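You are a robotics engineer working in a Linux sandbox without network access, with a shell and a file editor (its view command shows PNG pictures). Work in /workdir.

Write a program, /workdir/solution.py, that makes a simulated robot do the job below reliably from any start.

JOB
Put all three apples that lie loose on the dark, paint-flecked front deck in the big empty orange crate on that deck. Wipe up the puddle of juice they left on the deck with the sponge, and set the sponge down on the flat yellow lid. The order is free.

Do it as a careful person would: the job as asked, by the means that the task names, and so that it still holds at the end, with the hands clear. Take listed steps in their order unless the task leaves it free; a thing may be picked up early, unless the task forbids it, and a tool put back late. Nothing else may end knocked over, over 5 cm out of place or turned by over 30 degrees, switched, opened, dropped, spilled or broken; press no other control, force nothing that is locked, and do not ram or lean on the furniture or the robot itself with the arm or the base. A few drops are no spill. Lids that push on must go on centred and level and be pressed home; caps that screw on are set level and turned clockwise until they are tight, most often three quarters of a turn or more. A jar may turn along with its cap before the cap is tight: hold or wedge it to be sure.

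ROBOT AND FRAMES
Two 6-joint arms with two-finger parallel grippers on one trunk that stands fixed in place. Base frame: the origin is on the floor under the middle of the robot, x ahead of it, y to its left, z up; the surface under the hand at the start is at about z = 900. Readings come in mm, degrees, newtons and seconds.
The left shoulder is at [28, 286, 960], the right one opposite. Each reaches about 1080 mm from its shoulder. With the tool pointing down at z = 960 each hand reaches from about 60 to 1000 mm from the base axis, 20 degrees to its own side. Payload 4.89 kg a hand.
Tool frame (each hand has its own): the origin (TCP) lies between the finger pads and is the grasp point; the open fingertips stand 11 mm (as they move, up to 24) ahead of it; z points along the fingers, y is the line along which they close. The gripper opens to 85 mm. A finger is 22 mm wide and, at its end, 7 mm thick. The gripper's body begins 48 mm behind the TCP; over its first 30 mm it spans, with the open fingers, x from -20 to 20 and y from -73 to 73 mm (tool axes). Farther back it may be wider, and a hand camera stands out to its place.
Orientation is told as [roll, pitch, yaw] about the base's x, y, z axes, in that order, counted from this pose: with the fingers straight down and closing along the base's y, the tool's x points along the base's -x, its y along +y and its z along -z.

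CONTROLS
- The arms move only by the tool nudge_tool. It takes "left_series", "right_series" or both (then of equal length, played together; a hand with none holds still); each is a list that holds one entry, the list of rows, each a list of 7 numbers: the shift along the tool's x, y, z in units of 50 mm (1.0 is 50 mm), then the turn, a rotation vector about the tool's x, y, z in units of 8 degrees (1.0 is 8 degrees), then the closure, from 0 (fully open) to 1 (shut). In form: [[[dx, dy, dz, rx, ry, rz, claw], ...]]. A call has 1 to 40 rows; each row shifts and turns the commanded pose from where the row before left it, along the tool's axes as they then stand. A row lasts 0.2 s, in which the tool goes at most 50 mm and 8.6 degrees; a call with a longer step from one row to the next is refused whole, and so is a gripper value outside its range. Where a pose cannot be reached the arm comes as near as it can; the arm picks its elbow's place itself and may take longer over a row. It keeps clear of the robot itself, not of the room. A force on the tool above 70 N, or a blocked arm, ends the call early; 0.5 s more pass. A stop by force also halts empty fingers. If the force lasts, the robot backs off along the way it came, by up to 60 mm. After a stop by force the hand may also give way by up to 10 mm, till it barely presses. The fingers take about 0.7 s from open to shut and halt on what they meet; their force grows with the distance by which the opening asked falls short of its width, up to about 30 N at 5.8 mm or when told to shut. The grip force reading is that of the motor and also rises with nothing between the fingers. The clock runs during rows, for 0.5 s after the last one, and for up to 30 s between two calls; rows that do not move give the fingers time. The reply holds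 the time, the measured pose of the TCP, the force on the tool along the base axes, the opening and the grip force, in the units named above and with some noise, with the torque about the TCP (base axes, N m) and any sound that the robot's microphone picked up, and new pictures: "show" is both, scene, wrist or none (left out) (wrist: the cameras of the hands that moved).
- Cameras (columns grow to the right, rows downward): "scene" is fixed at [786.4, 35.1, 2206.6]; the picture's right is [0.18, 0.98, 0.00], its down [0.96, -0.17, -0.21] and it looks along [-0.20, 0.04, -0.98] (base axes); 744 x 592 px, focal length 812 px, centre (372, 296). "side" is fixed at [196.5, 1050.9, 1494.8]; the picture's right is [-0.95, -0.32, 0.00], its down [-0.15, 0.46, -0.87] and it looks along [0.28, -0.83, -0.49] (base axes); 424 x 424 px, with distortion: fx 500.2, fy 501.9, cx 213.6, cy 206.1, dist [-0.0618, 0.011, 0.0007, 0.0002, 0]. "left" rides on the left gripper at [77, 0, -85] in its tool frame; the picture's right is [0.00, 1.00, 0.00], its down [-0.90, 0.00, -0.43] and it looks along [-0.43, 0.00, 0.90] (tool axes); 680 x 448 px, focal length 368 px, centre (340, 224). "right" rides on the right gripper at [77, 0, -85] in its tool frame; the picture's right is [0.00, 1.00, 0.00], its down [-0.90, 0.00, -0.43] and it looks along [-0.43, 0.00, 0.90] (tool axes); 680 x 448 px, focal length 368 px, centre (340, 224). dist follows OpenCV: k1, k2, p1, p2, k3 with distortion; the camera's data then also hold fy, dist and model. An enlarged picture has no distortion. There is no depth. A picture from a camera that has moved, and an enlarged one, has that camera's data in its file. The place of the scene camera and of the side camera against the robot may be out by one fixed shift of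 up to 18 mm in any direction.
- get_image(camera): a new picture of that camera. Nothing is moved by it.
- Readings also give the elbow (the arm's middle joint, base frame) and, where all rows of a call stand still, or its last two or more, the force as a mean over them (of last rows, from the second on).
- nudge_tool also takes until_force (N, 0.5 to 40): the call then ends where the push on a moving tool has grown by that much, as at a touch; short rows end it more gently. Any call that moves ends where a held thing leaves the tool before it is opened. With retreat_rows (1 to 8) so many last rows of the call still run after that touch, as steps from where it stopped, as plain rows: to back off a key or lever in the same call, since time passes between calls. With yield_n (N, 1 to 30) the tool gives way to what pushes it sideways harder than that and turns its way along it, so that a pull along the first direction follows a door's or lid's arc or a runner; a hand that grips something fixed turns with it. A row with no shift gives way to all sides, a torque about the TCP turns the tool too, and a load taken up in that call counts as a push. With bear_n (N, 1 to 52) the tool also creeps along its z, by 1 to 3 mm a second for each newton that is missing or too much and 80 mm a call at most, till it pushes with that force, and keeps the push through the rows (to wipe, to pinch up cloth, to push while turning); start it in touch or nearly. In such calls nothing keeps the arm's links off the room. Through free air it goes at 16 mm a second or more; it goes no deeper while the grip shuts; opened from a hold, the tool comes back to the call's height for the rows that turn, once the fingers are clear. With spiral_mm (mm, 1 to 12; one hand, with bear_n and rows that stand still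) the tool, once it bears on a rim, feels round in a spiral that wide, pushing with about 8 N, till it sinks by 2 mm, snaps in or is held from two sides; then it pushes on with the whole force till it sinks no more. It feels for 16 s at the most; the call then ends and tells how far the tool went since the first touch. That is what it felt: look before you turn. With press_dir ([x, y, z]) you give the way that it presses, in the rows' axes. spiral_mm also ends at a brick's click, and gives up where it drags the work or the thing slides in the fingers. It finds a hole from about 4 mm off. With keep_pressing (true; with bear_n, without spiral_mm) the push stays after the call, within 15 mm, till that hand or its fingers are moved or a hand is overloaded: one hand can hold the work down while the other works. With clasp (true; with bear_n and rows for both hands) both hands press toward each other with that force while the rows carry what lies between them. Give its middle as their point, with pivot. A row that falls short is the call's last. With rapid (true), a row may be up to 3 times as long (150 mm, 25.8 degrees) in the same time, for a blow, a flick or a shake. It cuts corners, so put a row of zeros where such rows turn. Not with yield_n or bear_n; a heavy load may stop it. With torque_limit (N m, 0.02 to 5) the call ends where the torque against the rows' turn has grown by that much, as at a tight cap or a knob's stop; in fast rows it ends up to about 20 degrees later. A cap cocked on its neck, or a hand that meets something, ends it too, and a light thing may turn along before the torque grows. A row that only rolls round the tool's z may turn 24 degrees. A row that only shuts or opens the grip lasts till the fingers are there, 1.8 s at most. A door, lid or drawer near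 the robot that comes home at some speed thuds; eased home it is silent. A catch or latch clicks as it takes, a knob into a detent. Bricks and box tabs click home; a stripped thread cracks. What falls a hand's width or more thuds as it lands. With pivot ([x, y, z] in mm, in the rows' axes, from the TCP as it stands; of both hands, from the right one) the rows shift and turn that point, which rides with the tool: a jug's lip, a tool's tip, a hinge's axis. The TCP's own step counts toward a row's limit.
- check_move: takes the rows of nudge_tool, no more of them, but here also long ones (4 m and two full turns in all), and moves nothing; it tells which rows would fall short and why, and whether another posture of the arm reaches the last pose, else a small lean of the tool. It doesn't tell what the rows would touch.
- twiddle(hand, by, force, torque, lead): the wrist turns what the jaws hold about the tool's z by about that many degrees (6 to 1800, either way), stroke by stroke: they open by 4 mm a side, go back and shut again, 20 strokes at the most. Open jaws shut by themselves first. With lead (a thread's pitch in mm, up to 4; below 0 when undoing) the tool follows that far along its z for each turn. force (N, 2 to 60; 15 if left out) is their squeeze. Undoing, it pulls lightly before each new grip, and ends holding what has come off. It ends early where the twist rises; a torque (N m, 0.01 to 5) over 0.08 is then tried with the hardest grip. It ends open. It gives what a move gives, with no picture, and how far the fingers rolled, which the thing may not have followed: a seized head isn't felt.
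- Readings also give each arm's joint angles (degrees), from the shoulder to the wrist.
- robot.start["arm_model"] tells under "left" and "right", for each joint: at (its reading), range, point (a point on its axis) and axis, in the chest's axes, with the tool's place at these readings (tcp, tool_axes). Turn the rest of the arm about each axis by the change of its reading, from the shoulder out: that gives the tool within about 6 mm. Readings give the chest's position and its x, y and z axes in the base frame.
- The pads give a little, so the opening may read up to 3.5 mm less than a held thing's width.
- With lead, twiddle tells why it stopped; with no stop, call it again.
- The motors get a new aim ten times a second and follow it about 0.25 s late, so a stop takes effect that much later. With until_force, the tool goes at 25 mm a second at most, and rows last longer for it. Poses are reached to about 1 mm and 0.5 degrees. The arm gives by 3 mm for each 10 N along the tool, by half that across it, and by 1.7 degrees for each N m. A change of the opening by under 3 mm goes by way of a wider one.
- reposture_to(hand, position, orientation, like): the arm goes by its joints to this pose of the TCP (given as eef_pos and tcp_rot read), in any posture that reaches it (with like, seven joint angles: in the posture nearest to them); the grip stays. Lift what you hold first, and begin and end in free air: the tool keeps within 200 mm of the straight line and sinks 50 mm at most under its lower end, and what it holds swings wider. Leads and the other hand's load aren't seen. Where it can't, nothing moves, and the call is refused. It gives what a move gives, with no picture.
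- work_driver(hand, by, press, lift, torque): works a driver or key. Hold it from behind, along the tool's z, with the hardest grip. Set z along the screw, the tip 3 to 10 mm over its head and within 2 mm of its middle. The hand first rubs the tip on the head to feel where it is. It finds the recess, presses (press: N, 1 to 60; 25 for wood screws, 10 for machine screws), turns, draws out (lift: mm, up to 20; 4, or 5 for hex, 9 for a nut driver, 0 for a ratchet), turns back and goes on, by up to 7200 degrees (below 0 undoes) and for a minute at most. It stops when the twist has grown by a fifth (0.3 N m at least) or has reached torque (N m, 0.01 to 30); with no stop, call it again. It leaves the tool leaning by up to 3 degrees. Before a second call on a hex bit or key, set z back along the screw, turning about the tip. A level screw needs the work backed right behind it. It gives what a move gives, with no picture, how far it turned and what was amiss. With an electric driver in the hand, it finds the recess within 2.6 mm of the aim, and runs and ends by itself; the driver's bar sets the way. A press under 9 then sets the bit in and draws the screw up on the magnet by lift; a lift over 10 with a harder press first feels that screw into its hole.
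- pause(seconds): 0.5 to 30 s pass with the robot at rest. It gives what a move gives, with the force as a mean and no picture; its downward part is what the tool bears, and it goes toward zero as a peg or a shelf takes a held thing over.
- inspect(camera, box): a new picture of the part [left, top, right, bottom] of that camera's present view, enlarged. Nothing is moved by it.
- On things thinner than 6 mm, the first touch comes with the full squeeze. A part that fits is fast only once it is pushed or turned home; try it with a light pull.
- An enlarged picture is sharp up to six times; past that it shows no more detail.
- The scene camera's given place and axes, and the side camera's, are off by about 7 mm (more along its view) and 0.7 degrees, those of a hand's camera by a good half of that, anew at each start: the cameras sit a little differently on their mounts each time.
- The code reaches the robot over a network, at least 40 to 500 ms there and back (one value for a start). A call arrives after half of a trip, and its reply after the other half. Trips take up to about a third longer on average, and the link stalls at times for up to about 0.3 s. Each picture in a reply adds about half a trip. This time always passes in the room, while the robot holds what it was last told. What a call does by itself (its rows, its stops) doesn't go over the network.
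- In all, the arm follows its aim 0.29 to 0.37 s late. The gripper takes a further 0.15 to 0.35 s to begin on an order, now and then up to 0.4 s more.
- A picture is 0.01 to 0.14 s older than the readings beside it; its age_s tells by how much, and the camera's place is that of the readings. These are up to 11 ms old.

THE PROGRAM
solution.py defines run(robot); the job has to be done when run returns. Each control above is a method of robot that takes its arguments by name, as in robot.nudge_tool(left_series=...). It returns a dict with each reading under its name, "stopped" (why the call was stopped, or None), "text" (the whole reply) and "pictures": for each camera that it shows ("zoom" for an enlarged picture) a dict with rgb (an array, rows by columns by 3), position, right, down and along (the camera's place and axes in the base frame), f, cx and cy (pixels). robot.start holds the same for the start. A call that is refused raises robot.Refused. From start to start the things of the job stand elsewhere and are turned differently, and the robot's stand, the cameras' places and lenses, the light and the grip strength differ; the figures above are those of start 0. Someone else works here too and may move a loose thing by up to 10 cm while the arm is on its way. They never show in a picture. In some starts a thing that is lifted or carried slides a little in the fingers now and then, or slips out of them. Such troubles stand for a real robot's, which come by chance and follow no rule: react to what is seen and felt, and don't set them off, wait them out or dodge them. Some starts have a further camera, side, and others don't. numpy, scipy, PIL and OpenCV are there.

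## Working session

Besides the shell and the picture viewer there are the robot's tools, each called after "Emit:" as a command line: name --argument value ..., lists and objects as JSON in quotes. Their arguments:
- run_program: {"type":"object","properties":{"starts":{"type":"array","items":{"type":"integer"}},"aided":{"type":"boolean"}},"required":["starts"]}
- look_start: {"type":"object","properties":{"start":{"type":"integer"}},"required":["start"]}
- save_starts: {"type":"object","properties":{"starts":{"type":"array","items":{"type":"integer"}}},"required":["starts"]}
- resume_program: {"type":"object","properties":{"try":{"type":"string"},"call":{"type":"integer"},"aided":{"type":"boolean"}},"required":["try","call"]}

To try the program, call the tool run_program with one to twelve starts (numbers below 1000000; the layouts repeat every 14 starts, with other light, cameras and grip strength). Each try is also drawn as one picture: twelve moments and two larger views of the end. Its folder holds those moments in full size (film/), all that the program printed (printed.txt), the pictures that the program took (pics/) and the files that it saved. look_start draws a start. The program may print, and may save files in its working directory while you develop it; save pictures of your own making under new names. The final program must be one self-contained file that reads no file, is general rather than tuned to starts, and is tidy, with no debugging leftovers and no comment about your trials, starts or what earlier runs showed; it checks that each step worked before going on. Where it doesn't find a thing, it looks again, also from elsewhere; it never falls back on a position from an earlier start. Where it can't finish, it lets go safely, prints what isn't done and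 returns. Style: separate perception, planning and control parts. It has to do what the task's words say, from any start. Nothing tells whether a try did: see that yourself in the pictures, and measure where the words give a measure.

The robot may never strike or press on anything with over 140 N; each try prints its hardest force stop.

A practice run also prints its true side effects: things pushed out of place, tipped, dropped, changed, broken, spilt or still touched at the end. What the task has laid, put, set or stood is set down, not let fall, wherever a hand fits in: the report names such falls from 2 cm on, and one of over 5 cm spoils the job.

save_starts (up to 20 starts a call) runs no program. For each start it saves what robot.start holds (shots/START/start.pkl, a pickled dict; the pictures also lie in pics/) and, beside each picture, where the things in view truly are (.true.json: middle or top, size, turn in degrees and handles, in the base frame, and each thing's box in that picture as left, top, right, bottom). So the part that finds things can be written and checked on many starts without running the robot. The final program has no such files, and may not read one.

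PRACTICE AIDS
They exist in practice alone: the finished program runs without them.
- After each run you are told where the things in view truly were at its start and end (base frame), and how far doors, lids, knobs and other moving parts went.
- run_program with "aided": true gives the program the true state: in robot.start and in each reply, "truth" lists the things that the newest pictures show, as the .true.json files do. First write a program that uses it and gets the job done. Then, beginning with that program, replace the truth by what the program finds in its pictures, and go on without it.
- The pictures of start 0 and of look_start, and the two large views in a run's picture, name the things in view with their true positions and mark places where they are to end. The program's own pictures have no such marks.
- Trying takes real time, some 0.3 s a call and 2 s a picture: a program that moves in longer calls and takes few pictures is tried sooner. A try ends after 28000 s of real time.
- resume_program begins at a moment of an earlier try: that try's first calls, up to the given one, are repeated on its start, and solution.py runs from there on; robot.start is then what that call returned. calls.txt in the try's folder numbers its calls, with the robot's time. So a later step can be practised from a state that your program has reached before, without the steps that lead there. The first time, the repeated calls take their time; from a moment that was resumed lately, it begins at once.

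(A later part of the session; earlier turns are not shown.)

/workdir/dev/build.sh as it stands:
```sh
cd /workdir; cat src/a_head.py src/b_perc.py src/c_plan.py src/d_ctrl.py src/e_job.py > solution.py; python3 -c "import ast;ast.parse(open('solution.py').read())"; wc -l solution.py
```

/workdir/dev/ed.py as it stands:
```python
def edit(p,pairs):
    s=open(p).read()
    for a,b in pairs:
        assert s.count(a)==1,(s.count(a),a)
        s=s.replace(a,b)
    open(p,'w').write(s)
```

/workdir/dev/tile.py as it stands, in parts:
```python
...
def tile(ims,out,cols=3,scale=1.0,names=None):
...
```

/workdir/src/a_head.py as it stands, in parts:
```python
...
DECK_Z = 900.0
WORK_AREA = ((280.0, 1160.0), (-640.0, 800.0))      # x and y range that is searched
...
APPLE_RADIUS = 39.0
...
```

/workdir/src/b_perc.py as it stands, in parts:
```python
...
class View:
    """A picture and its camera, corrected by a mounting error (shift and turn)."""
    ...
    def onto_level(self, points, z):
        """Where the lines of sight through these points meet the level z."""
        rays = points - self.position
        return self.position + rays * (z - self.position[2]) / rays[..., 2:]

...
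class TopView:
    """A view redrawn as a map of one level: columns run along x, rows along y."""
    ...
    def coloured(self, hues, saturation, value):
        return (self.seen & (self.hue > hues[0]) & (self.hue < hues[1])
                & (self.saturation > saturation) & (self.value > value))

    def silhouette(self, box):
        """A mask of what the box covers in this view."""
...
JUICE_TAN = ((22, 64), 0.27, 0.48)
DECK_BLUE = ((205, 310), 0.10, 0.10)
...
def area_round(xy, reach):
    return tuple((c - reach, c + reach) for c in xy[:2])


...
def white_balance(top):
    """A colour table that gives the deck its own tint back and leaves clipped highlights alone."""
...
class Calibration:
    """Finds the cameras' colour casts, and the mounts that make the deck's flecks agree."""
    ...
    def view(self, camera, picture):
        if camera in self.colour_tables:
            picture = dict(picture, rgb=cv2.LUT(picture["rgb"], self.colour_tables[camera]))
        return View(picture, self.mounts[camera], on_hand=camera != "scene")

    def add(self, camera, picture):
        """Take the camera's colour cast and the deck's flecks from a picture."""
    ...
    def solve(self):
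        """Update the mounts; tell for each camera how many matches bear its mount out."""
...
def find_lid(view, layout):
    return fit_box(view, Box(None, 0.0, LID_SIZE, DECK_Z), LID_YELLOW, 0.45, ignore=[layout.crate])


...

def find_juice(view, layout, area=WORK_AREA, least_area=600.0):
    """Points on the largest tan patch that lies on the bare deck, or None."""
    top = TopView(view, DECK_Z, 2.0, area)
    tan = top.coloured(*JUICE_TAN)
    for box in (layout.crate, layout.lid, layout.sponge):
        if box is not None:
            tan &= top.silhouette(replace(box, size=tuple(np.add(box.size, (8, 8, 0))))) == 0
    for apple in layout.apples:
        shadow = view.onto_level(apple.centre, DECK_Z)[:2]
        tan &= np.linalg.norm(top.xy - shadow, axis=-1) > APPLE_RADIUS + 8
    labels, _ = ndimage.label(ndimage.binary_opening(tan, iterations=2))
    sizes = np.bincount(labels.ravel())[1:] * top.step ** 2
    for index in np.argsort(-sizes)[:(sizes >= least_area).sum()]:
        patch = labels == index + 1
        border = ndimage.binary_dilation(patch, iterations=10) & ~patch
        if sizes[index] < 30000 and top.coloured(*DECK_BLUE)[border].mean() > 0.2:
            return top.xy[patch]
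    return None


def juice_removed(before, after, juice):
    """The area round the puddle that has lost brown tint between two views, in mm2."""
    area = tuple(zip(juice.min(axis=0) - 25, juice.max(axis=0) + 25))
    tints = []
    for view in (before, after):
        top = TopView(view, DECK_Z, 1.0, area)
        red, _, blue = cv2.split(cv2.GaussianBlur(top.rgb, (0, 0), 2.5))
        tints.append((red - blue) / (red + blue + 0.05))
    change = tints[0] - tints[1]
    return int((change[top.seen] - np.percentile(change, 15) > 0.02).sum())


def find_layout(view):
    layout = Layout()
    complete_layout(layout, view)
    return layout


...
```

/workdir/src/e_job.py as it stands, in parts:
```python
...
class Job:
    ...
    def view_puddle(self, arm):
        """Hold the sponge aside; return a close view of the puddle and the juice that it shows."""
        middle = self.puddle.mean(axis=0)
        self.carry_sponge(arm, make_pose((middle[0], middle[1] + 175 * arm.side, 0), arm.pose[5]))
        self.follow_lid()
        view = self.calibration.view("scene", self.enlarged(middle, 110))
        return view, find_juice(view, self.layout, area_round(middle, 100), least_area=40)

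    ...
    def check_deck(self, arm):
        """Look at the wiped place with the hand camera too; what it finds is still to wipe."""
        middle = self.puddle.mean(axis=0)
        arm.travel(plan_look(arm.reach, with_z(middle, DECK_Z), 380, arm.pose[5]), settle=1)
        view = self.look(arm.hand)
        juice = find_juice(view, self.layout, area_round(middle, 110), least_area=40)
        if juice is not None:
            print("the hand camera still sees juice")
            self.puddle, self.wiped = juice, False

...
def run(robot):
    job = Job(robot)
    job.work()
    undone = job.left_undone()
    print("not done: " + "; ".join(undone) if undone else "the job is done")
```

View /workdir/runs/013_start97979/pics/021_scene.png

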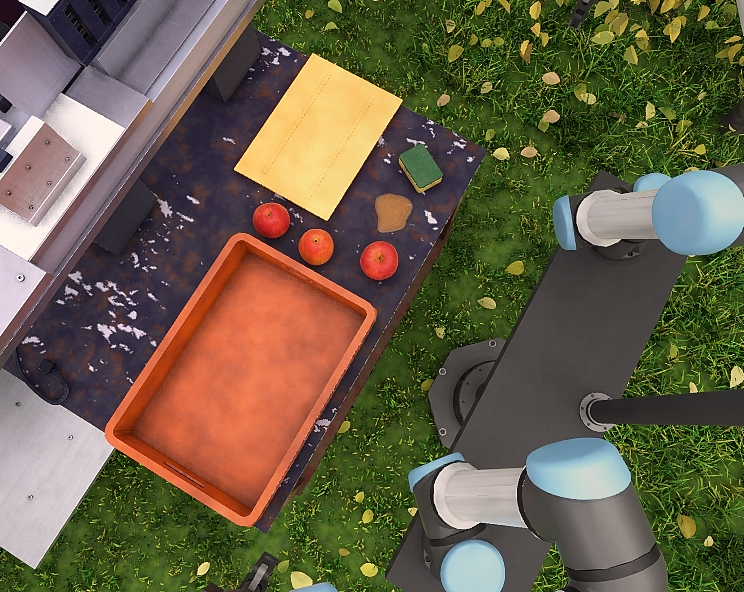

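```bash
cd /workdir; head -40 runs/014_start97979/log.txt | cut -c1-260; cat dev/tp2.py; cat runs/013_start97979/pics/021_scene.json
```

```text
1 t 2.9 r 10  [390.0, -591.5, 1199.6] [0.1, -0.1, 0.0] F [-0.1, 1.1, -0.3] open 85.2 grip 0.1 
2 t 6.7 l 13  [620.1, -38.0, 1104.6] [-1.3, 7.7, -70.2] F [0.8, -0.1, 0.2] open 85.5 grip 0.0 
3 get_image {'camera': 'left'}
4 t 10.5 l 13  [637.2, -1.4, 1184.3] [0.4, 8.0, 0.3] F [-0.2, -0.4, 0.4] open 85.5 grip 0.0 
5 get_image {'camera': 'left'}
6 t 14.4 l 13  [618.3, 38.8, 1103.1] [1.4, 8.0, 70.1] F [0.8, 0.1, -0.1] open 85.5 grip 0.1 
7 get_image {'camera': 'left'}
   mounts {'scene': 0, 'left': 60, 'right': 0} {'scene': [0.0, 0.0, 0.0, 0.0, 0.0, 0.0], 'left': [0.7, -2.14, 1.88, -0.14, 0.26, -0.17], 'right': [0.0, 0.0, 0.0, 0.0, 0.0, 0.0]}
8 t 18.9 l 16  [389.0, 589.6, 1199.9] [-0.4, 0.1, -0.3] F [0.9, 0.0, -0.9] open 85.5 grip 0.0 
9 t 22.6 r 13  [568.4, -235.7, 1101.8] [-1.5, 7.8, -69.8] F [-0.3, -0.1, -0.1] open 85.2 grip 0.1 
10 get_image {'camera': 'right'}
11 t 26.4 r 13  [589.0, -201.9, 1185.8] [0.1, 7.9, -0.1] F [0.5, 0.3, -0.4] open 85.2 grip 0.0 
12 get_image {'camera': 'right'}
13 t 30.3 r 13  [567.6, -161.1, 1104.1] [1.5, 8.3, 69.9] F [0.2, 0.0, 0.2] open 85.2 grip 0.0 
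14 get_image {'camera': 'right'}
   mounts {'scene': 0, 'left': 150, 'right': 270} {'scene': [0.0, 0.0, 0.0, 0.0, 0.0, 0.0], 'left': [0.95, -2.42, 3.14, -0.13, 0.3, -0.46], 'right': [-3.23, 5.22, -3.73, 0.13, 0.35, -0.54]}
15 t 34.4 r 13  [391.3, -591.2, 1198.5] [0.4, -0.1, 0.0] F [0.1, -0.4, 0.4] open 85.2 grip 0.1 
16 inspect {'camera': 'scene', 'box': [171, 109, 507, 434]}
   mounts {'scene': 106, 'left': 174, 'right': 349} {'scene': [-1.13, 10.89, 6.57, -0.06, 0.09, -0.54], 'left': [1.01, -2.39, 3.13, -0.13, 0.29, -0.47], 'right': [-3.21, 5.19, -3.69, 0.13, 0.35, -0.55]}
17 get_image {'camera': 'scene'}
18 t 40.9 l 18  [563.2, -24.5, 1078.4] [0.0, 7.9, 0.4] F [0.4, -0.7, 0.3] open 85.5 grip 0.0 
19 get_image {'camera': 'left'}
   apple [511.6 -23.8 937. ] grip point [511.6 -24.3 937. ] w 84.4..87.9 at 0, across 87.9
   grip planned [511.6 -23.8 933.    0.    0.   90. ]
20 t 45.7 l 15  [513.1, -25.6, 1064.9] [0.2, -0.1, 89.6] F [0.1, 0.3, 0.2] open 85.5 grip 0.1 
21 t 47.5 l 5  [512.7, -24.7, 1003.3] [-0.2, 0.0, 90.1] F [-0.4, -0.9, 0.4] open 85.5 grip 0.2 
22 get_image {'camera': 'left'}
   apple [510.3 -20.8 937. ] grip point [510.2 -20.8 937. ] w 74.0..84.5 at 95, across 84.5
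23 t 49.6 l 6 {'until_force': 6} [509.4, -23.2, 976.9] [-0.2, 0.0, 90.1] F [-0.3, -0.6, 0.6] open 85.5 grip 0.1 
24 t 51.4 l 5 {'until_force': 6} [507.8, -23.1, 954.8] [0.3, 0.2, 90.1] F [-0.4, 0.7, 0.5] open 85.5 grip 0.0 
25 t 53.2 l 5 {'until_force': 6} [511.9, -24.4, 932.7] [0.1, -0.5, 90.1] F [0.4, 0.8, 0.0] open 85.5 grip 0.0 
26 t 55.7 l 2  [511.8, -24.2, 933.2] [-0.1, -0.2, 90.0] F [-0.3, 0.2, 2.2] open 74.6 grip 21.1 
27 t 57.9 l 7  [510.8, -24.4, 1063.6] [0.0, -0.4, 90.0] F [0.5, 0.5, -1.0] open 74.6 grip 20.8 
28 t 61.5 l 14  [624.8, 321.6, 1067.3] [0.0, -0.1, 90.0] F [-0.3, -0.2, -1.5] open 74.6 grip 20.7 
29 get_image {'camera': 'scene'}
30 t 68.7 l 33 {'until_force': 3} [628.2, 320.9, 940.0] [0.0, -0.1, 89.9] F [0.7, 0.0, -1.6] open 74.6 grip 21.2 stopped in row 30 (left hand): the force on the tool changed by as much as was asked; the commanded pose now lies on the row's line, as far along a
31 t 69.7 l 5 {'until_force': 3} [628.1, 320.7, 940.0] [0.0, -0.1, 89.9] F [0.0, 0.0, -1.4] open 74.6 grip 21.3 stopped in row 2 (left hand): the force on the tool changed by as much as was asked; the commanded pose now lies on the row's line, as far along as 
32 t 71.3 l 2  [628.1, 320.8, 940.0] [0.0, -0.1, 90.0] F [0.2, -0.5, 0.4] open 85.1 grip 0.0 
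33 t 73.3 l 6  [627.6, 321.2, 1066.3] [0.0, -0.1, 90.0] F [0.6, 0.5, -0.7] open 85.1 grip 0.0 
34 t 76.9 l 14  [389.5, 591.3, 1197.9] [-0.4, -0.4, 0.0] F [-0.5, 0.5, 0.0] open 85.1 grip 0.2 
import pickle,json,sys,os,glob
os.environ['OMP_NUM_THREADS']='1'; os.environ['OPENBLAS_NUM_THREADS']='1'
exec(open('src/a_head.py').read()+open('src/b_perc.py').read())
cv2.setNumThreads(1)
from multiprocessing import Pool
np.set_printoptions(precision=1,suppress=True,linewidth=170)
def wrap(a,m=180): return (a+m/2)%m-m/2
def one(a):
    s,g=a
    d=pickle.load(open(f'shots/{s}/start.pkl','rb')); T=json.load(open(f'shots/{s}/pics/000_scene.true.json'))['things']
    p=dict(d['pictures']['scene']); p['rgb']=np.clip(p['rgb']*np.array(g),0,255).astype(np.uint8)
    C=Calibration(); raw=View(p,np.zeros(6)); C.colour_tables['scene']=white_balance(TopView(raw,900,4.,area_round((600,0),380))); v=C.view('scene',p); L=find_layout(v); out=[]
    for t in T:
        c=np.array(t['centre'])
        if t['name']=='apple':
            if not L.apples or min(np.linalg.norm(a.centre-c) for a in L.apples)>55: out.append('apple')
        else:
            k={'crate':'crate','crate lid':'lid','sponge':'sponge'}[t['name']]; b=getattr(L,k)
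            if b is None: out.append(k+' none')
            elif np.linalg.norm(b.xy-c[:2])>55 or (k!='sponge' and abs(wrap(b.yaw-t['yaw']))>4): out.append(k+' WRONG')
    J=0 if L.juice is None else len(L.juice)*4
    if not 4300<J<6800: out.append(f'juice {J}')
    return s,out,J
if __name__=='__main__':
    S=sorted(int(x[6:]) for x in glob.glob("shots/*"))[:int(sys.argv[2])]
    for g in eval(sys.argv[1]):
        R=Pool(os.cpu_count()).map(one,[(s,g) for s in S]); B=[(s,o) for s,o,_ in R if o]
        print(g,len(S),'juice',np.percentile([r[2] for r in R],[0,5,50,100]),'bad',len(B),B[:14],flush=True)
{"position": [364.0, 267.1, 2121.8], "right": [-0.8691, -0.4947, 0.0], "down": [-0.483, 0.8485, -0.2162], "along": [0.1069, -0.1878, -0.9764], "f": 560.3, "cx": 372.0, "cy": 296.0, "age_s": 0.036}
```

```bash
cd /workdir; cat > dev/replay.py <<'EOF'
# usage: python3 dev/replay.py rundir  -> rebuilds calibration from a run's pictures; use with exec
import json,sys,glob,os
from PIL import Image
exec(open('src/a_head.py').read()+open('src/b_perc.py').read())
np.set_printoptions(precision=1,suppress=True,linewidth=170)
def load(p):
    d=json.load(open(p[:-4]+'.json')); d={k:(np.array(v) if isinstance(v,list) else v) for k,v in d.items()}
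    d['rgb']=np.array(Image.open(p).convert('RGB')); return d
def calib(run):
    C=Calibration(); P=sorted(glob.glob(run+'/pics/*.png'))
    z=[p for p in P if 'zoom' in p][0]
    for h in('left','right'):
        for p in P:
            if p<z and p.endswith(h+'.png'): C.add(h,load(p))
        C.solve()
    C.add('scene',load(z)); s=C.solve()
    first=[p for p in P if p>z and 'scene' in p][0]
    return C,s,first
EOF
cat > /tmp/r1.py <<'EOF'
exec(open('dev/replay.py').read())
C,s,first=calib('runs/013_start97979'); print(s,first,C.mounts)
v=C.view('scene',load(first)); L=find_layout(v)
print(L.crate,L.lid,L.sponge,[a.centre for a in L.apples]); print(L.juice.mean(0),len(L.juice)*4,L.juice.min(0),L.juice.max(0))
top=TopView(v,900,2.0); im=(top.rgb*255).astype(np.uint8); m=top.coloured(*JUICE_TAN)
o=im.copy(); o[m]=(0,255,255); c=((L.juice-top.origin)/2).astype(int); o[c[:,1],c[:,0]]=(255,0,255)
Image.fromarray(np.hstack([im,o])).resize((1320,1080)).save('/tmp/o.png')
for xy in ((575,-150),L.juice.mean(0)):
    k=np.linalg.norm(top.xy-xy,axis=-1)<20; print(xy,np.percentile(top.hue[k],[5,50,95]),np.percentile(top.saturation[k],[5,50,95])*100,np.percentile(top.value[k],[5,50,95])*100)
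print(C.colour_tables['scene'][0,100])
EOF
python3 /tmp/r1.py
```

```text
{'scene': 106, 'left': 181, 'right': 348} runs/013_start97979/pics/021_scene.png {'scene': array([-2. , 12.6,  6.4,  0. ,  0.1, -0.5]), 'left': array([ 0.9, -2.5,  3. , -0.2,  0.3, -0.5]), 'right': array([-2.6,  5. , -4. ,  0.1,  0.2, -0.6])}
Crate(xy=array([625.5, 321.2]), yaw=np.float64(90.09934078682271), size=(490.0, 345.0, 100.0), foot=900.0) Box(xy=array([ 791.1, -231.9]), yaw=np.float64(90.54685238720205), size=(352.0, 252.0, 14.0), foot=900.0) Box(xy=array([ 544.1, -271.9]), yaw=np.float64(150.61159160351107), size=(90.0, 60.0, 32.0), foot=900.0) [array([512., -28., 937.]), array([648.,  16., 937.]), array([766.,  14., 937.])]
[1111.8 -236. ] 6116 [1102. -410.] [1120.  -54.]
(575, -150) [11.5 28.8 29.6] [29.3 55.2 56.6] [39.2 66.2 68.1]
[1111.8 -236. ] [-26.   29.9 273.9] [ 9.2 38.5 46.9] [15.  58.2 62.1]
[ 93 100 103]
```

View /tmp/o.png

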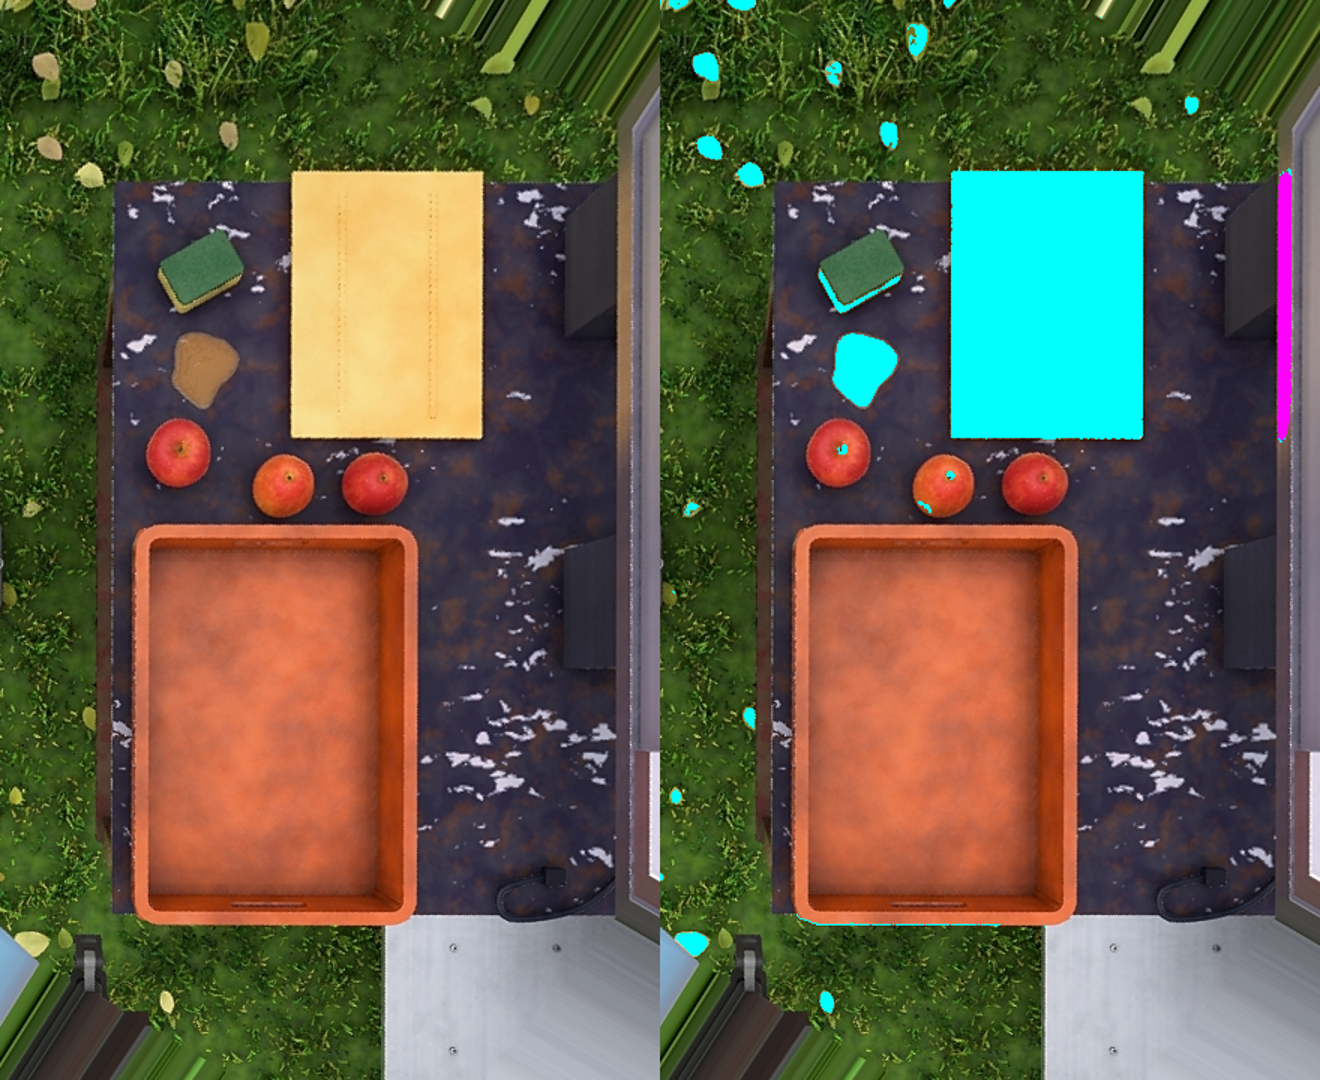

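```bash
cd /workdir; nproc; cat > dev/tjuice.py <<'EOF'
import pickle,json,sys,os,glob
os.environ['OMP_NUM_THREADS']='1'; os.environ['OPENBLAS_NUM_THREADS']='1'
exec(open('src/a_head.py').read()+open('src/b_perc.py').read())
cv2.setNumThreads(1)
from multiprocessing import Pool
np.set_printoptions(precision=1,suppress=True,linewidth=170)
def cands(view,layout):
    top = TopView(view, DECK_Z, 2.0)
    tan = top.coloured(*JUICE_TAN)
    for box in (layout.crate, layout.lid, layout.sponge):
        if box is not None:
            tan &= top.silhouette(replace(box, size=tuple(np.add(box.size, (8, 8, 0))))) == 0
    for apple in layout.apples:
        shadow = view.onto_level(apple.centre, DECK_Z)[:2]
        tan &= np.linalg.norm(top.xy - shadow, axis=-1) > APPLE_RADIUS + 8
    labels, n = ndimage.label(ndimage.binary_opening(tan, iterations=2))
    D=ndimage.distance_transform_edt(labels>0)*2; out=[]; blue=top.coloured(*DECK_BLUE)
    for i in range(1,n+1):
        patch=labels==i
        if patch.sum()*4<500: continue
        border = ndimage.binary_dilation(patch, iterations=10) & ~patch
        b=blue[border].mean()
        if b>0.1: out.append((round(D[patch].max(),1),int(patch.sum()*4),round(b,2),*top.xy[patch].mean(0).round().tolist()))
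    return sorted(out,reverse=True)
def one(s):
    d=pickle.load(open(f'shots/{s}/start.pkl','rb'))
    p=dict(d['pictures']['scene'])
    C=Calibration(); raw=View(p,np.zeros(6)); C.colour_tables['scene']=white_balance(TopView(raw,900,4.,area_round((600,0),380))); v=C.view('scene',p); L=find_layout(v)
    return s,cands(v,L)
if __name__=='__main__':
    S=sorted(int(x[6:]) for x in glob.glob("shots/*"))
    R=Pool(os.cpu_count()).map(one,S); pickle.dump(R,open('/tmp/juice.pkl','wb'))
    best=np.array([r[1][0] for r in R if r[1]]); print('none',[r[0] for r in R if not r[1]])
    print('best thick/area/border pct',np.percentile(best[:,:3],[0,5,50,100],axis=0).tolist())
    for k in range(14):
        P=np.array([r[1][0][3:] for r in R if r[0]%14==k and r[1]]); print(k,np.median(P,0),np.abs(P-np.median(P,0)).max())
    for s,c in R:
        if len(c)>1: print(s,[tuple(float(x) for x in t) for t in c])
EOF
time python3 dev/tjuice.py
```

```text
2
none []
best thick/area/border pct [[33.9, 5212.0, 0.51], [34.095, 5331.8, 0.57], [35.4, 5548.0, 0.61], [36.8, 5928.0, 0.69]]
0 [ 492. -151.] 25.0
1 [ 593.  -197.5] 26.5
2 [ 545. -100.] 20.0
3 [ 500. -108.] 30.0
4 [ 562. -202.] 40.0
5 [ 604. -159.] 24.0
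6 [ 559. -204.] 34.0
7 [ 540. -156.] 23.0
8 [ 546. -101.] 23.0
9 [ 500. -196.] 26.0
10 [ 546. -155.] 28.0
11 [ 542. -152.] 18.0
12 [ 550. -148.] 39.0
13 [550. -88.] 25.0
0 [(34.1, 5328.0, 0.63, 492.0, -126.0), (17.0, 1220.0, 0.2, 367.0, -448.0), (12.2, 680.0, 0.29, 362.0, -261.0), (10.0, 608.0, 0.37, 599.0, -381.0)]
1 [(35.0, 5496.0, 0.59, 616.0, -224.0), (6.0, 1384.0, 0.54, 1144.0, -396.0)]
2 [(35.6, 5704.0, 0.62, 530.0, -106.0), (8.2, 528.0, 0.14, 401.0, 145.0)]
3 [(35.4, 5448.0, 0.59, 497.0, -110.0), (10.8, 548.0, 0.25, 548.0, -368.0)]
7 [(36.1, 5848.0, 0.6, 529.0, -156.0), (14.4, 880.0, 0.14, 392.0, -267.0)]
9 [(36.0, 5776.0, 0.6, 500.0, -205.0), (7.2, 4004.0, 0.44, 1030.0, -328.0)]
11 [(35.4, 5476.0, 0.62, 547.0, -170.0), (11.7, 676.0, 0.11, 407.0, -279.0)]
12 [(36.0, 5660.0, 0.65, 534.0, -145.0), (10.0, 516.0, 0.27, 407.0, -265.0)]
17 [(35.4, 5544.0, 0.62, 505.0, -108.0), (6.0, 1328.0, 0.31, 1012.0, -203.0)]
19 [(36.0, 5632.0, 0.59, 580.0, -175.0), (6.0, 1864.0, 0.29, 1086.0, -329.0)]
29 [(36.0, 5680.0, 0.63, 612.0, -197.0), (12.0, 740.0, 0.11, 468.0, -9.0)]
31 [(36.0, 5632.0, 0.61, 504.0, -116.0), (12.2, 1128.0, 0.19, 351.0, -434.0), (8.0, 3712.0, 0.42, 1041.0, -170.0)]
32 [(34.1, 5380.0, 0.62, 568.0, -185.0), (12.6, 1432.0, 0.13, 653.0, -595.0), (8.0, 3248.0, 0.35, 1098.0, -311.0)]
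33 [(34.9, 5464.0, 0.57, 604.0, -157.0), (10.8, 556.0, 0.28, 477.0, -279.0)]
35 [(36.8, 5800.0, 0.65, 537.0, -143.0), (8.2, 568.0, 0.17, 592.0, -402.0), (8.0, 5400.0, 0.48, 1083.0, -240.0)]
36 [(35.4, 5520.0, 0.6, 538.0, -102.0), (10.2, 540.0, 0.26, 586.0, -361.0)]
46 [(34.0, 5420.0, 0.63, 547.0, -202.0), (14.1, 876.0, 0.17, 562.0, -467.0), (12.0, 508.0, 0.22, 415.0, -131.0)]
49 [(35.4, 5572.0, 0.58, 536.0, -178.0), (14.4, 1008.0, 0.1, 629.0, -451.0), (14.1, 848.0, 0.2, 399.0, -338.0)]
50 [(36.0, 5772.0, 0.63, 554.0, -100.0), (10.2, 844.0, 0.15, 694.0, -373.0), (6.0, 2532.0, 0.43, 1077.0, -150.0)]
57 [(35.4, 5624.0, 0.6, 612.0, -198.0), (12.6, 744.0, 0.15, 473.0, -131.0)]
58 [(34.1, 5392.0, 0.6, 562.0, -106.0), (11.3, 868.0, 0.24, 453.0, -343.0)]
61 [(36.1, 5668.0, 0.58, 601.0, -159.0), (10.0, 556.0, 0.14, 537.0, -416.0), (8.0, 1060.0, 0.4, 1101.0, -344.0)]
70 [(35.4, 5436.0, 0.59, 499.0, -169.0), (16.1, 1140.0, 0.15, 430.0, -534.0), (12.6, 732.0, 0.16, 363.0, -180.0)]
73 [(35.4, 5608.0, 0.59, 508.0, -120.0), (12.6, 788.0, 0.12, 754.0, -397.0), (12.6, 740.0, 0.22, 508.0, -383.0)]
76 [(36.0, 5792.0, 0.61, 564.0, -210.0), (12.0, 576.0, 0.19, 431.0, -149.0)]
78 [(35.4, 5672.0, 0.69, 569.0, -85.0), (14.6, 1504.0, 0.16, 724.0, -395.0), (14.4, 892.0, 0.12, 475.0, -351.0)]
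79 [(36.8, 5792.0, 0.62, 495.0, -196.0), (14.1, 924.0, 0.19, 500.0, -459.0)]
81 [(34.4, 5392.0, 0.61, 531.0, -155.0), (12.0, 616.0, 0.19, 396.0, -303.0)]
82 [(34.1, 5436.0, 0.62, 563.0, -148.0), (14.1, 836.0, 0.14, 636.0, -418.0)]
84 [(35.4, 5600.0, 0.63, 495.0, -143.0), (14.6, 876.0, 0.1, 508.0, -414.0), (12.0, 580.0, 0.2, 363.0, -71.0)]
85 [(34.9, 5344.0, 0.61, 595.0, -185.0), (13.4, 796.0, 0.21, 461.0, -355.0)]
88 [(35.4, 5492.0, 0.64, 537.0, -186.0), (13.4, 768.0, 0.21, 405.0, -164.0)]
89 [(35.4, 5376.0, 0.59, 611.0, -146.0), (14.0, 760.0, 0.2, 483.0, -198.0)]
92 [(34.5, 5500.0, 0.58, 546.0, -112.0), (14.0, 864.0, 0.24, 593.0, -378.0)]
97 [(35.0, 5584.0, 0.65, 532.0, -102.0), (5.7, 952.0, 0.61, 1063.0, -206.0)]
99 [(35.4, 5620.0, 0.61, 591.0, -215.0), (11.7, 596.0, 0.32, 463.0, -379.0)]
real	1m6.073s
user	1m59.207s
sys	0m6.611s
```

```bash
cd /workdir; python3 - <<'EOF'
import sys; sys.path.insert(0,'dev')
from ed import edit
s=open('src/b_perc.py').read()
a=s.index('def find_juice('); b=s.index('def juice_removed(')
s=s[:a]+'''def find_juice(view, layout, area=WORK_AREA, least_width=30.0):
    """Points on the widest tan patch that has bare deck round it, or None."""
    top = TopView(view, DECK_Z, 2.0, area)
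    bare = top.seen.copy()
    for box in filter(None, (layout.crate, layout.lid, layout.sponge)):
        bare &= top.silhouette(replace(box, size=tuple(np.add(box.size, (8, 8, 0))))) == 0
    for apple in layout.apples:
        shadow = view.onto_level(apple.centre, DECK_Z)[:2]
        bare &= np.linalg.norm(top.xy - shadow, axis=-1) > APPLE_RADIUS + 8
    tan = ndimage.binary_fill_holes(top.coloured(*JUICE_TAN)) & bare
    labels, count = ndimage.label(ndimage.binary_opening(tan, iterations=2))
    depth = ndimage.distance_transform_edt(labels, sampling=top.step)
    widths = 2 * np.array(ndimage.maximum(depth, labels, range(1, count + 1)))
    for index in np.argsort(-widths)[:(widths >= least_width).sum()]:
        patch = labels == index + 1
        border = ndimage.binary_dilation(patch, iterations=10) & ~patch & bare
        if widths[index] < 150 and (top.coloured(*DECK_BLUE) & border).sum() > 0.4 * border.sum():
            return top.xy[patch]
    return None


'''+s[b:]
open('src/b_perc.py','w').write(s)
edit('src/e_job.py',[('area_round(middle, 100), least_area=40)','area_round(middle, 100), least_width=0)'),('area_round(middle, 110), least_area=40)','area_round(middle, 110), least_width=0)')])
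EOF
cat > dev/tjuice2.py <<'EOF'
# border statistics (over bare cells) of the true puddle and of the others, with colour casts
import pickle,json,sys,os,glob
os.environ['OMP_NUM_THREADS']='1'; os.environ['OPENBLAS_NUM_THREADS']='1'
exec(open('src/a_head.py').read()+open('src/b_perc.py').read())
cv2.setNumThreads(1)
from multiprocessing import Pool
np.set_printoptions(precision=2,suppress=True,linewidth=170)
REF={s:np.array(c[0][3:]) for s,c in pickle.load(open('/tmp/juice.pkl','rb'))}
def cands(view,layout):
    top = TopView(view, DECK_Z, 2.0)
    bare = top.seen.copy()
    for box in filter(None, (layout.crate, layout.lid, layout.sponge)):
        bare &= top.silhouette(replace(box, size=tuple(np.add(box.size, (8, 8, 0))))) == 0
    for apple in layout.apples:
        shadow = view.onto_level(apple.centre, DECK_Z)[:2]
        bare &= np.linalg.norm(top.xy - shadow, axis=-1) > APPLE_RADIUS + 8
    tan = ndimage.binary_fill_holes(top.coloured(*JUICE_TAN)) & bare
    labels, n = ndimage.label(ndimage.binary_opening(tan, iterations=2))
    D=ndimage.distance_transform_edt(labels)*4; out=[]; blue=top.coloured(*DECK_BLUE)
    for i,sl in enumerate(ndimage.find_objects(labels),1):
        sl=tuple(slice(max(q.start-12,0),q.stop+12) for q in sl)
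        patch=labels[sl]==i
        border = ndimage.binary_dilation(patch, iterations=10) & ~patch & bare[sl]
        b=blue[sl][border].sum()/max(border.sum(),1)
        if b>0.1: out.append((D[sl][patch].max(),patch.sum()*4,b,*top.xy[sl][patch].mean(0)))
    return np.array(sorted(out,reverse=True)).reshape(-1,5)
def one(a):
    s,g=a
    d=pickle.load(open(f'shots/{s}/start.pkl','rb'))
    p=dict(d['pictures']['scene']); p['rgb']=np.clip(p['rgb']*np.array(g),0,255).astype(np.uint8)
    C=Calibration(); raw=View(p,np.zeros(6)); C.colour_tables['scene']=white_balance(TopView(raw,900,4.,area_round((600,0),380))); v=C.view('scene',p); L=find_layout(v)
    return s,cands(v,L),None if L.juice is None else L.juice.mean(0)
if __name__=='__main__':
    S=sorted(REF)[:int(sys.argv[2])]
    for g in eval(sys.argv[1]):
        R=Pool(2).map(one,[(s,g) for s in S])
        T=np.array([r for s,c,_ in R for r in c if np.linalg.norm(r[3:]-REF[s])<20]); O=np.array([(*r,s,np.linalg.norm(r[3:]-REF[s])) for s,c,_ in R for r in c if np.linalg.norm(r[3:]-REF[s])>=20])
        print(g,'true n',len(T),'width',np.percentile(T[:,0],[0,5,50]),'border',np.percentile(T[:,2],[0,5,50]),'bad',[(s,j) for s,_,j in R if j is None or np.linalg.norm(j-REF[s])>15])
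        print('  others border>0.3: max width',O[O[:,2]>0.3][:,0].max(),' width>24: max border',O[O[:,0]>24][:,2].max(initial=0))
        print(O[(O[:,6]<150)&(O[:,2]>0.25)],flush=True)
EOF
time python3 dev/tjuice2.py "[(1,1,1),(1.25,1.2,1.1),(.75,.8,.85)]" 100
```

```text
(1, 1, 1) true n 100 width [67.88 68.11 70.77] border [0.51 0.57 0.61] bad []
  others border>0.3: max width 23.323807579381203  width>24: max border 0.29354838709677417
[[  16.    312.      0.28  402.13 -164.59    7.    127.16]
 [  12.65  212.      0.3   440.91  -76.49    8.    126.35]
 [  12.65  248.      0.26  415.06 -166.03   80.    124.97]
 [  11.31  140.      0.29  490.86  -95.94   89.    130.15]]
(1.25, 1.2, 1.1) true n 100 width [65.12 67.99 70.77] border [0.44 0.55 0.59] bad []
  others border>0.3: max width 24.331050121192877  width>24: max border 0.30793650793650795
[[  20.    356.      0.29  402.83 -164.27    7.    126.44]
 [  12.65  200.      0.27  440.72  -77.      8.    126.42]
 [  16.    320.      0.28  415.85 -164.62   80.    124.16]
 [  12.    180.      0.31  491.2   -96.53   89.    129.61]]
(0.75, 0.8, 0.85) true n 100 width [49.48 65.07 69.05] border [0.41 0.51 0.6 ] bad []
  others border>0.3: max width 20.396078054371138  width>24: max border 0.19230769230769232
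[[  16.    280.      0.27  402.23 -165.03    7.    127.09]
 [  12.65  192.      0.29  440.75  -77.04    8.    126.38]]
real	3m16.317s
user	6m5.710s
sys	0m10.269s
```

```bash
cd /workdir; sed -i 's/> 0.4 \* border.sum():/> 0.35 * border.sum():/' src/b_perc.py; awk 'length>100' src/*.py; python3 - <<'EOF'
import glob,subprocess
fs=[]
for r in sorted(glob.glob('runs/013_*')):
    z=sorted(glob.glob(r+'/pics/*_zoom.png'))[1:]
    print(r,len(z))
    if z: fs+= [z[0],z[-1]]
subprocess.run(['python3','dev/tile.py','/tmp/o.png','6','0.3',*fs])
EOF
cat dev/tile.py; cat runs/013_start86868/printed.txt; tail -22 runs/013_start86868/calls.txt
```

```text
runs/013_start108080 4
runs/013_start20001 4
runs/013_start219191 4
runs/013_start31415 4
runs/013_start320202 4
runs/013_start42424 4
runs/013_start431313 4
runs/013_start53537 4
runs/013_start64649 4
runs/013_start75757 4
runs/013_start86868 4
runs/013_start97979 0
import sys,cv2,numpy as np,os
def tile(ims,out,cols=3,scale=1.0,names=None):
    ims=[cv2.resize(i,None,fx=scale,fy=scale,interpolation=cv2.INTER_AREA) if scale!=1 else i.copy() for i in ims]
    if names:
        for i,n in zip(ims,names): cv2.putText(i,str(n),(5,18),0,0.6,(255,255,0),2)
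    h=max(i.shape[0] for i in ims);w=max(i.shape[1] for i in ims)
    rows=(len(ims)+cols-1)//cols
    M=np.zeros((rows*h,cols*w,3),np.uint8)
    for k,i in enumerate(ims):
        M[k//cols*h:k//cols*h+i.shape[0],k%cols*w:k%cols*w+i.shape[1]]=i
    cv2.imwrite(out,M)
if __name__=='__main__':
    out,cols,scale=sys.argv[1],int(sys.argv[2]),float(sys.argv[3])
    tile([cv2.imread(f) for f in sys.argv[4:]],out,cols,scale,[os.path.basename(f)[:-4] for f in sys.argv[4:]])
an apple is set down in the crate
an apple is set down in the crate
an apple is set down in the crate
a round of wiping took juice off 7038 mm2
a round of wiping took juice off 7389 mm2
a round of wiping took juice off 0 mm2
the sponge is set down on the lid
the job is done
100 214.1 s nudge_tool
101 216.5 s nudge_tool
102 217.7 s nudge_tool
103 222.7 s nudge_tool
104 228.0 s nudge_tool
105 229.6 s nudge_tool
106 231.9 s nudge_tool
107 232.0 s get_image
108 232.4 s inspect
109 235.5 s nudge_tool
110 235.6 s get_image
111 236.9 s nudge_tool
112 237.0 s get_image
113 239.6 s nudge_tool
114 240.8 s nudge_tool
115 242.8 s nudge_tool
116 244.6 s nudge_tool
117 246.1 s nudge_tool
118 248.9 s nudge_tool
119 248.9 s get_image
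120 252.6 s nudge_tool
121 252.6 s get_image
```

View /tmp/o.png

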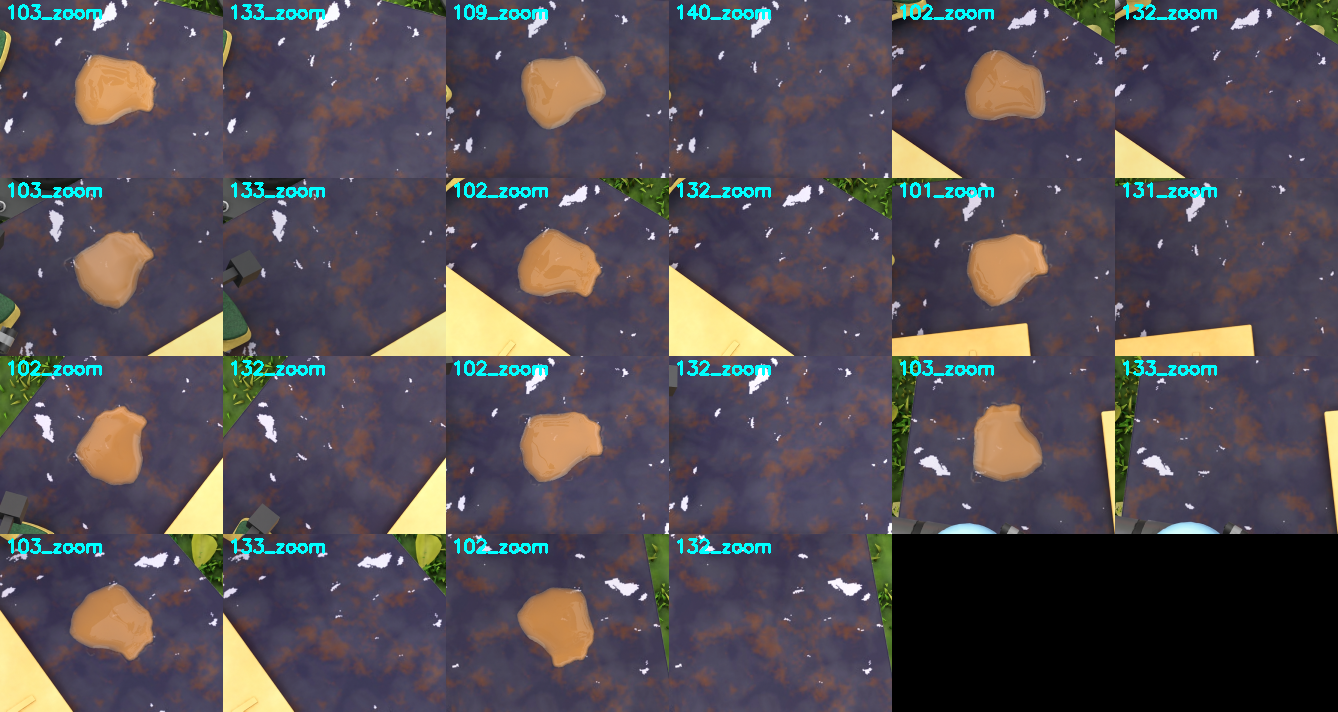

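View /workdir/runs/013_start86868/film.png

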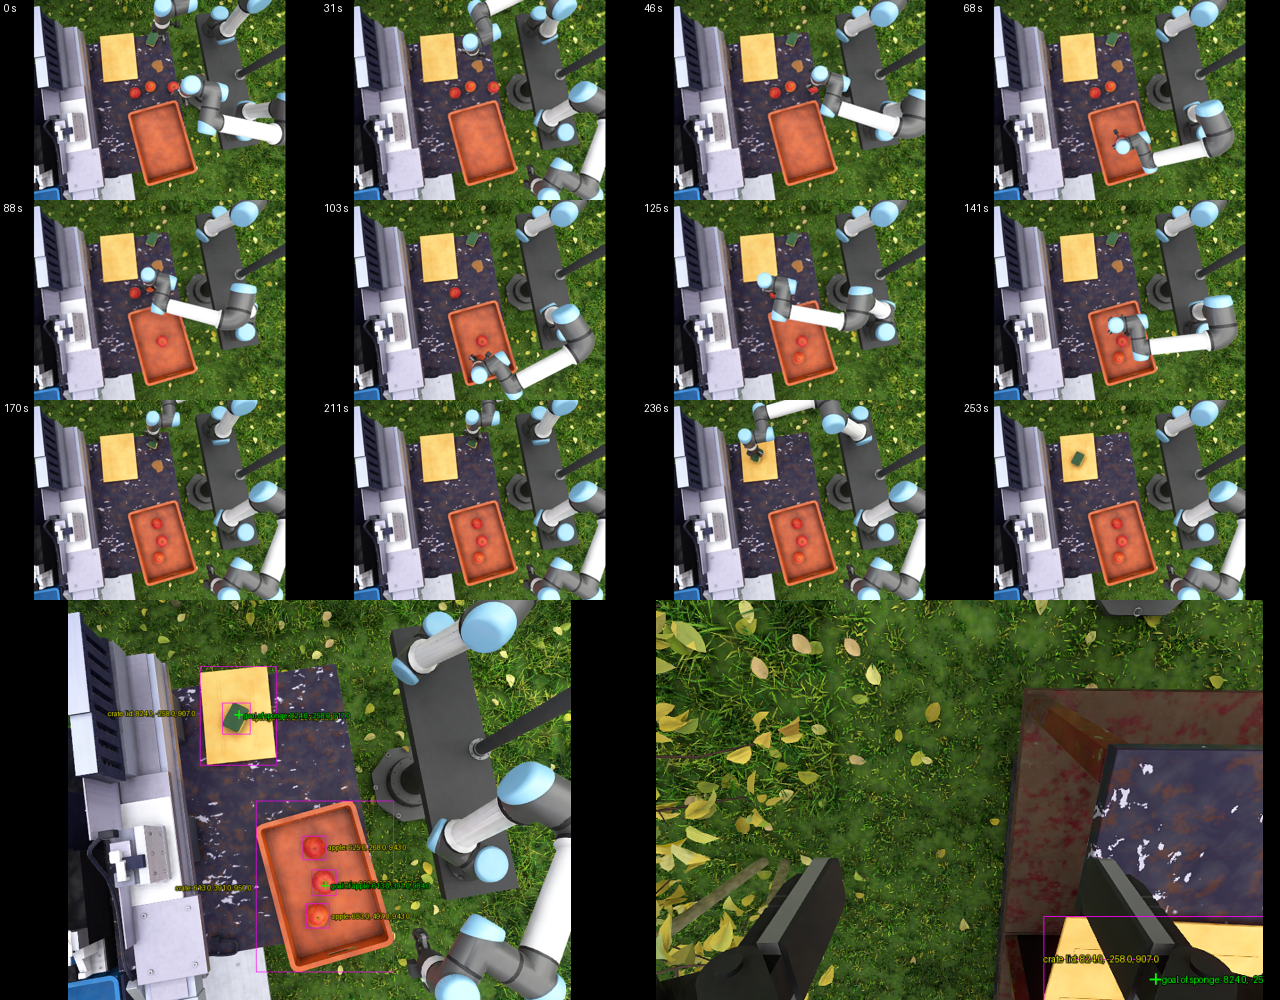

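```bash
cd /workdir; cat > /tmp/r2.py <<'EOF'
exec(open('dev/replay.py').read())
run='runs/013_start86868'
C,s,first=calib(run)
L=find_layout(C.view('scene',load(first)))
for p in sorted(glob.glob(run+'/pics/*scene.png'))[-8:]:
    L.lid=None; l=find_lid(C.view('scene',load(p)),L); print(p,l.xy,round(l.yaw,1))
EOF
python3 /tmp/r2.py; python3 dev/tile.py /tmp/o.png 2 0.8 $(ls runs/013_start86868/pics/*scene.png | tail -3 | head -2)
```

```text
runs/013_start86868/pics/091_scene.png [ 825.3 -258.2] 86.9
runs/013_start86868/pics/101_scene.png [ 825.2 -258.2] 86.9
runs/013_start86868/pics/111_scene.png [ 825.3 -258.1] 86.9
runs/013_start86868/pics/121_scene.png [ 825.3 -258.2] 86.9
runs/013_start86868/pics/131_scene.png [ 825.3 -258.2] 86.9
runs/013_start86868/pics/134_scene.png [ 826.2 -238.4] 87.1
runs/013_start86868/pics/136_scene.png [ 826.4 -236.8] 87.2
runs/013_start86868/pics/146_scene.png [ 825.3 -258.2] 86.9
```

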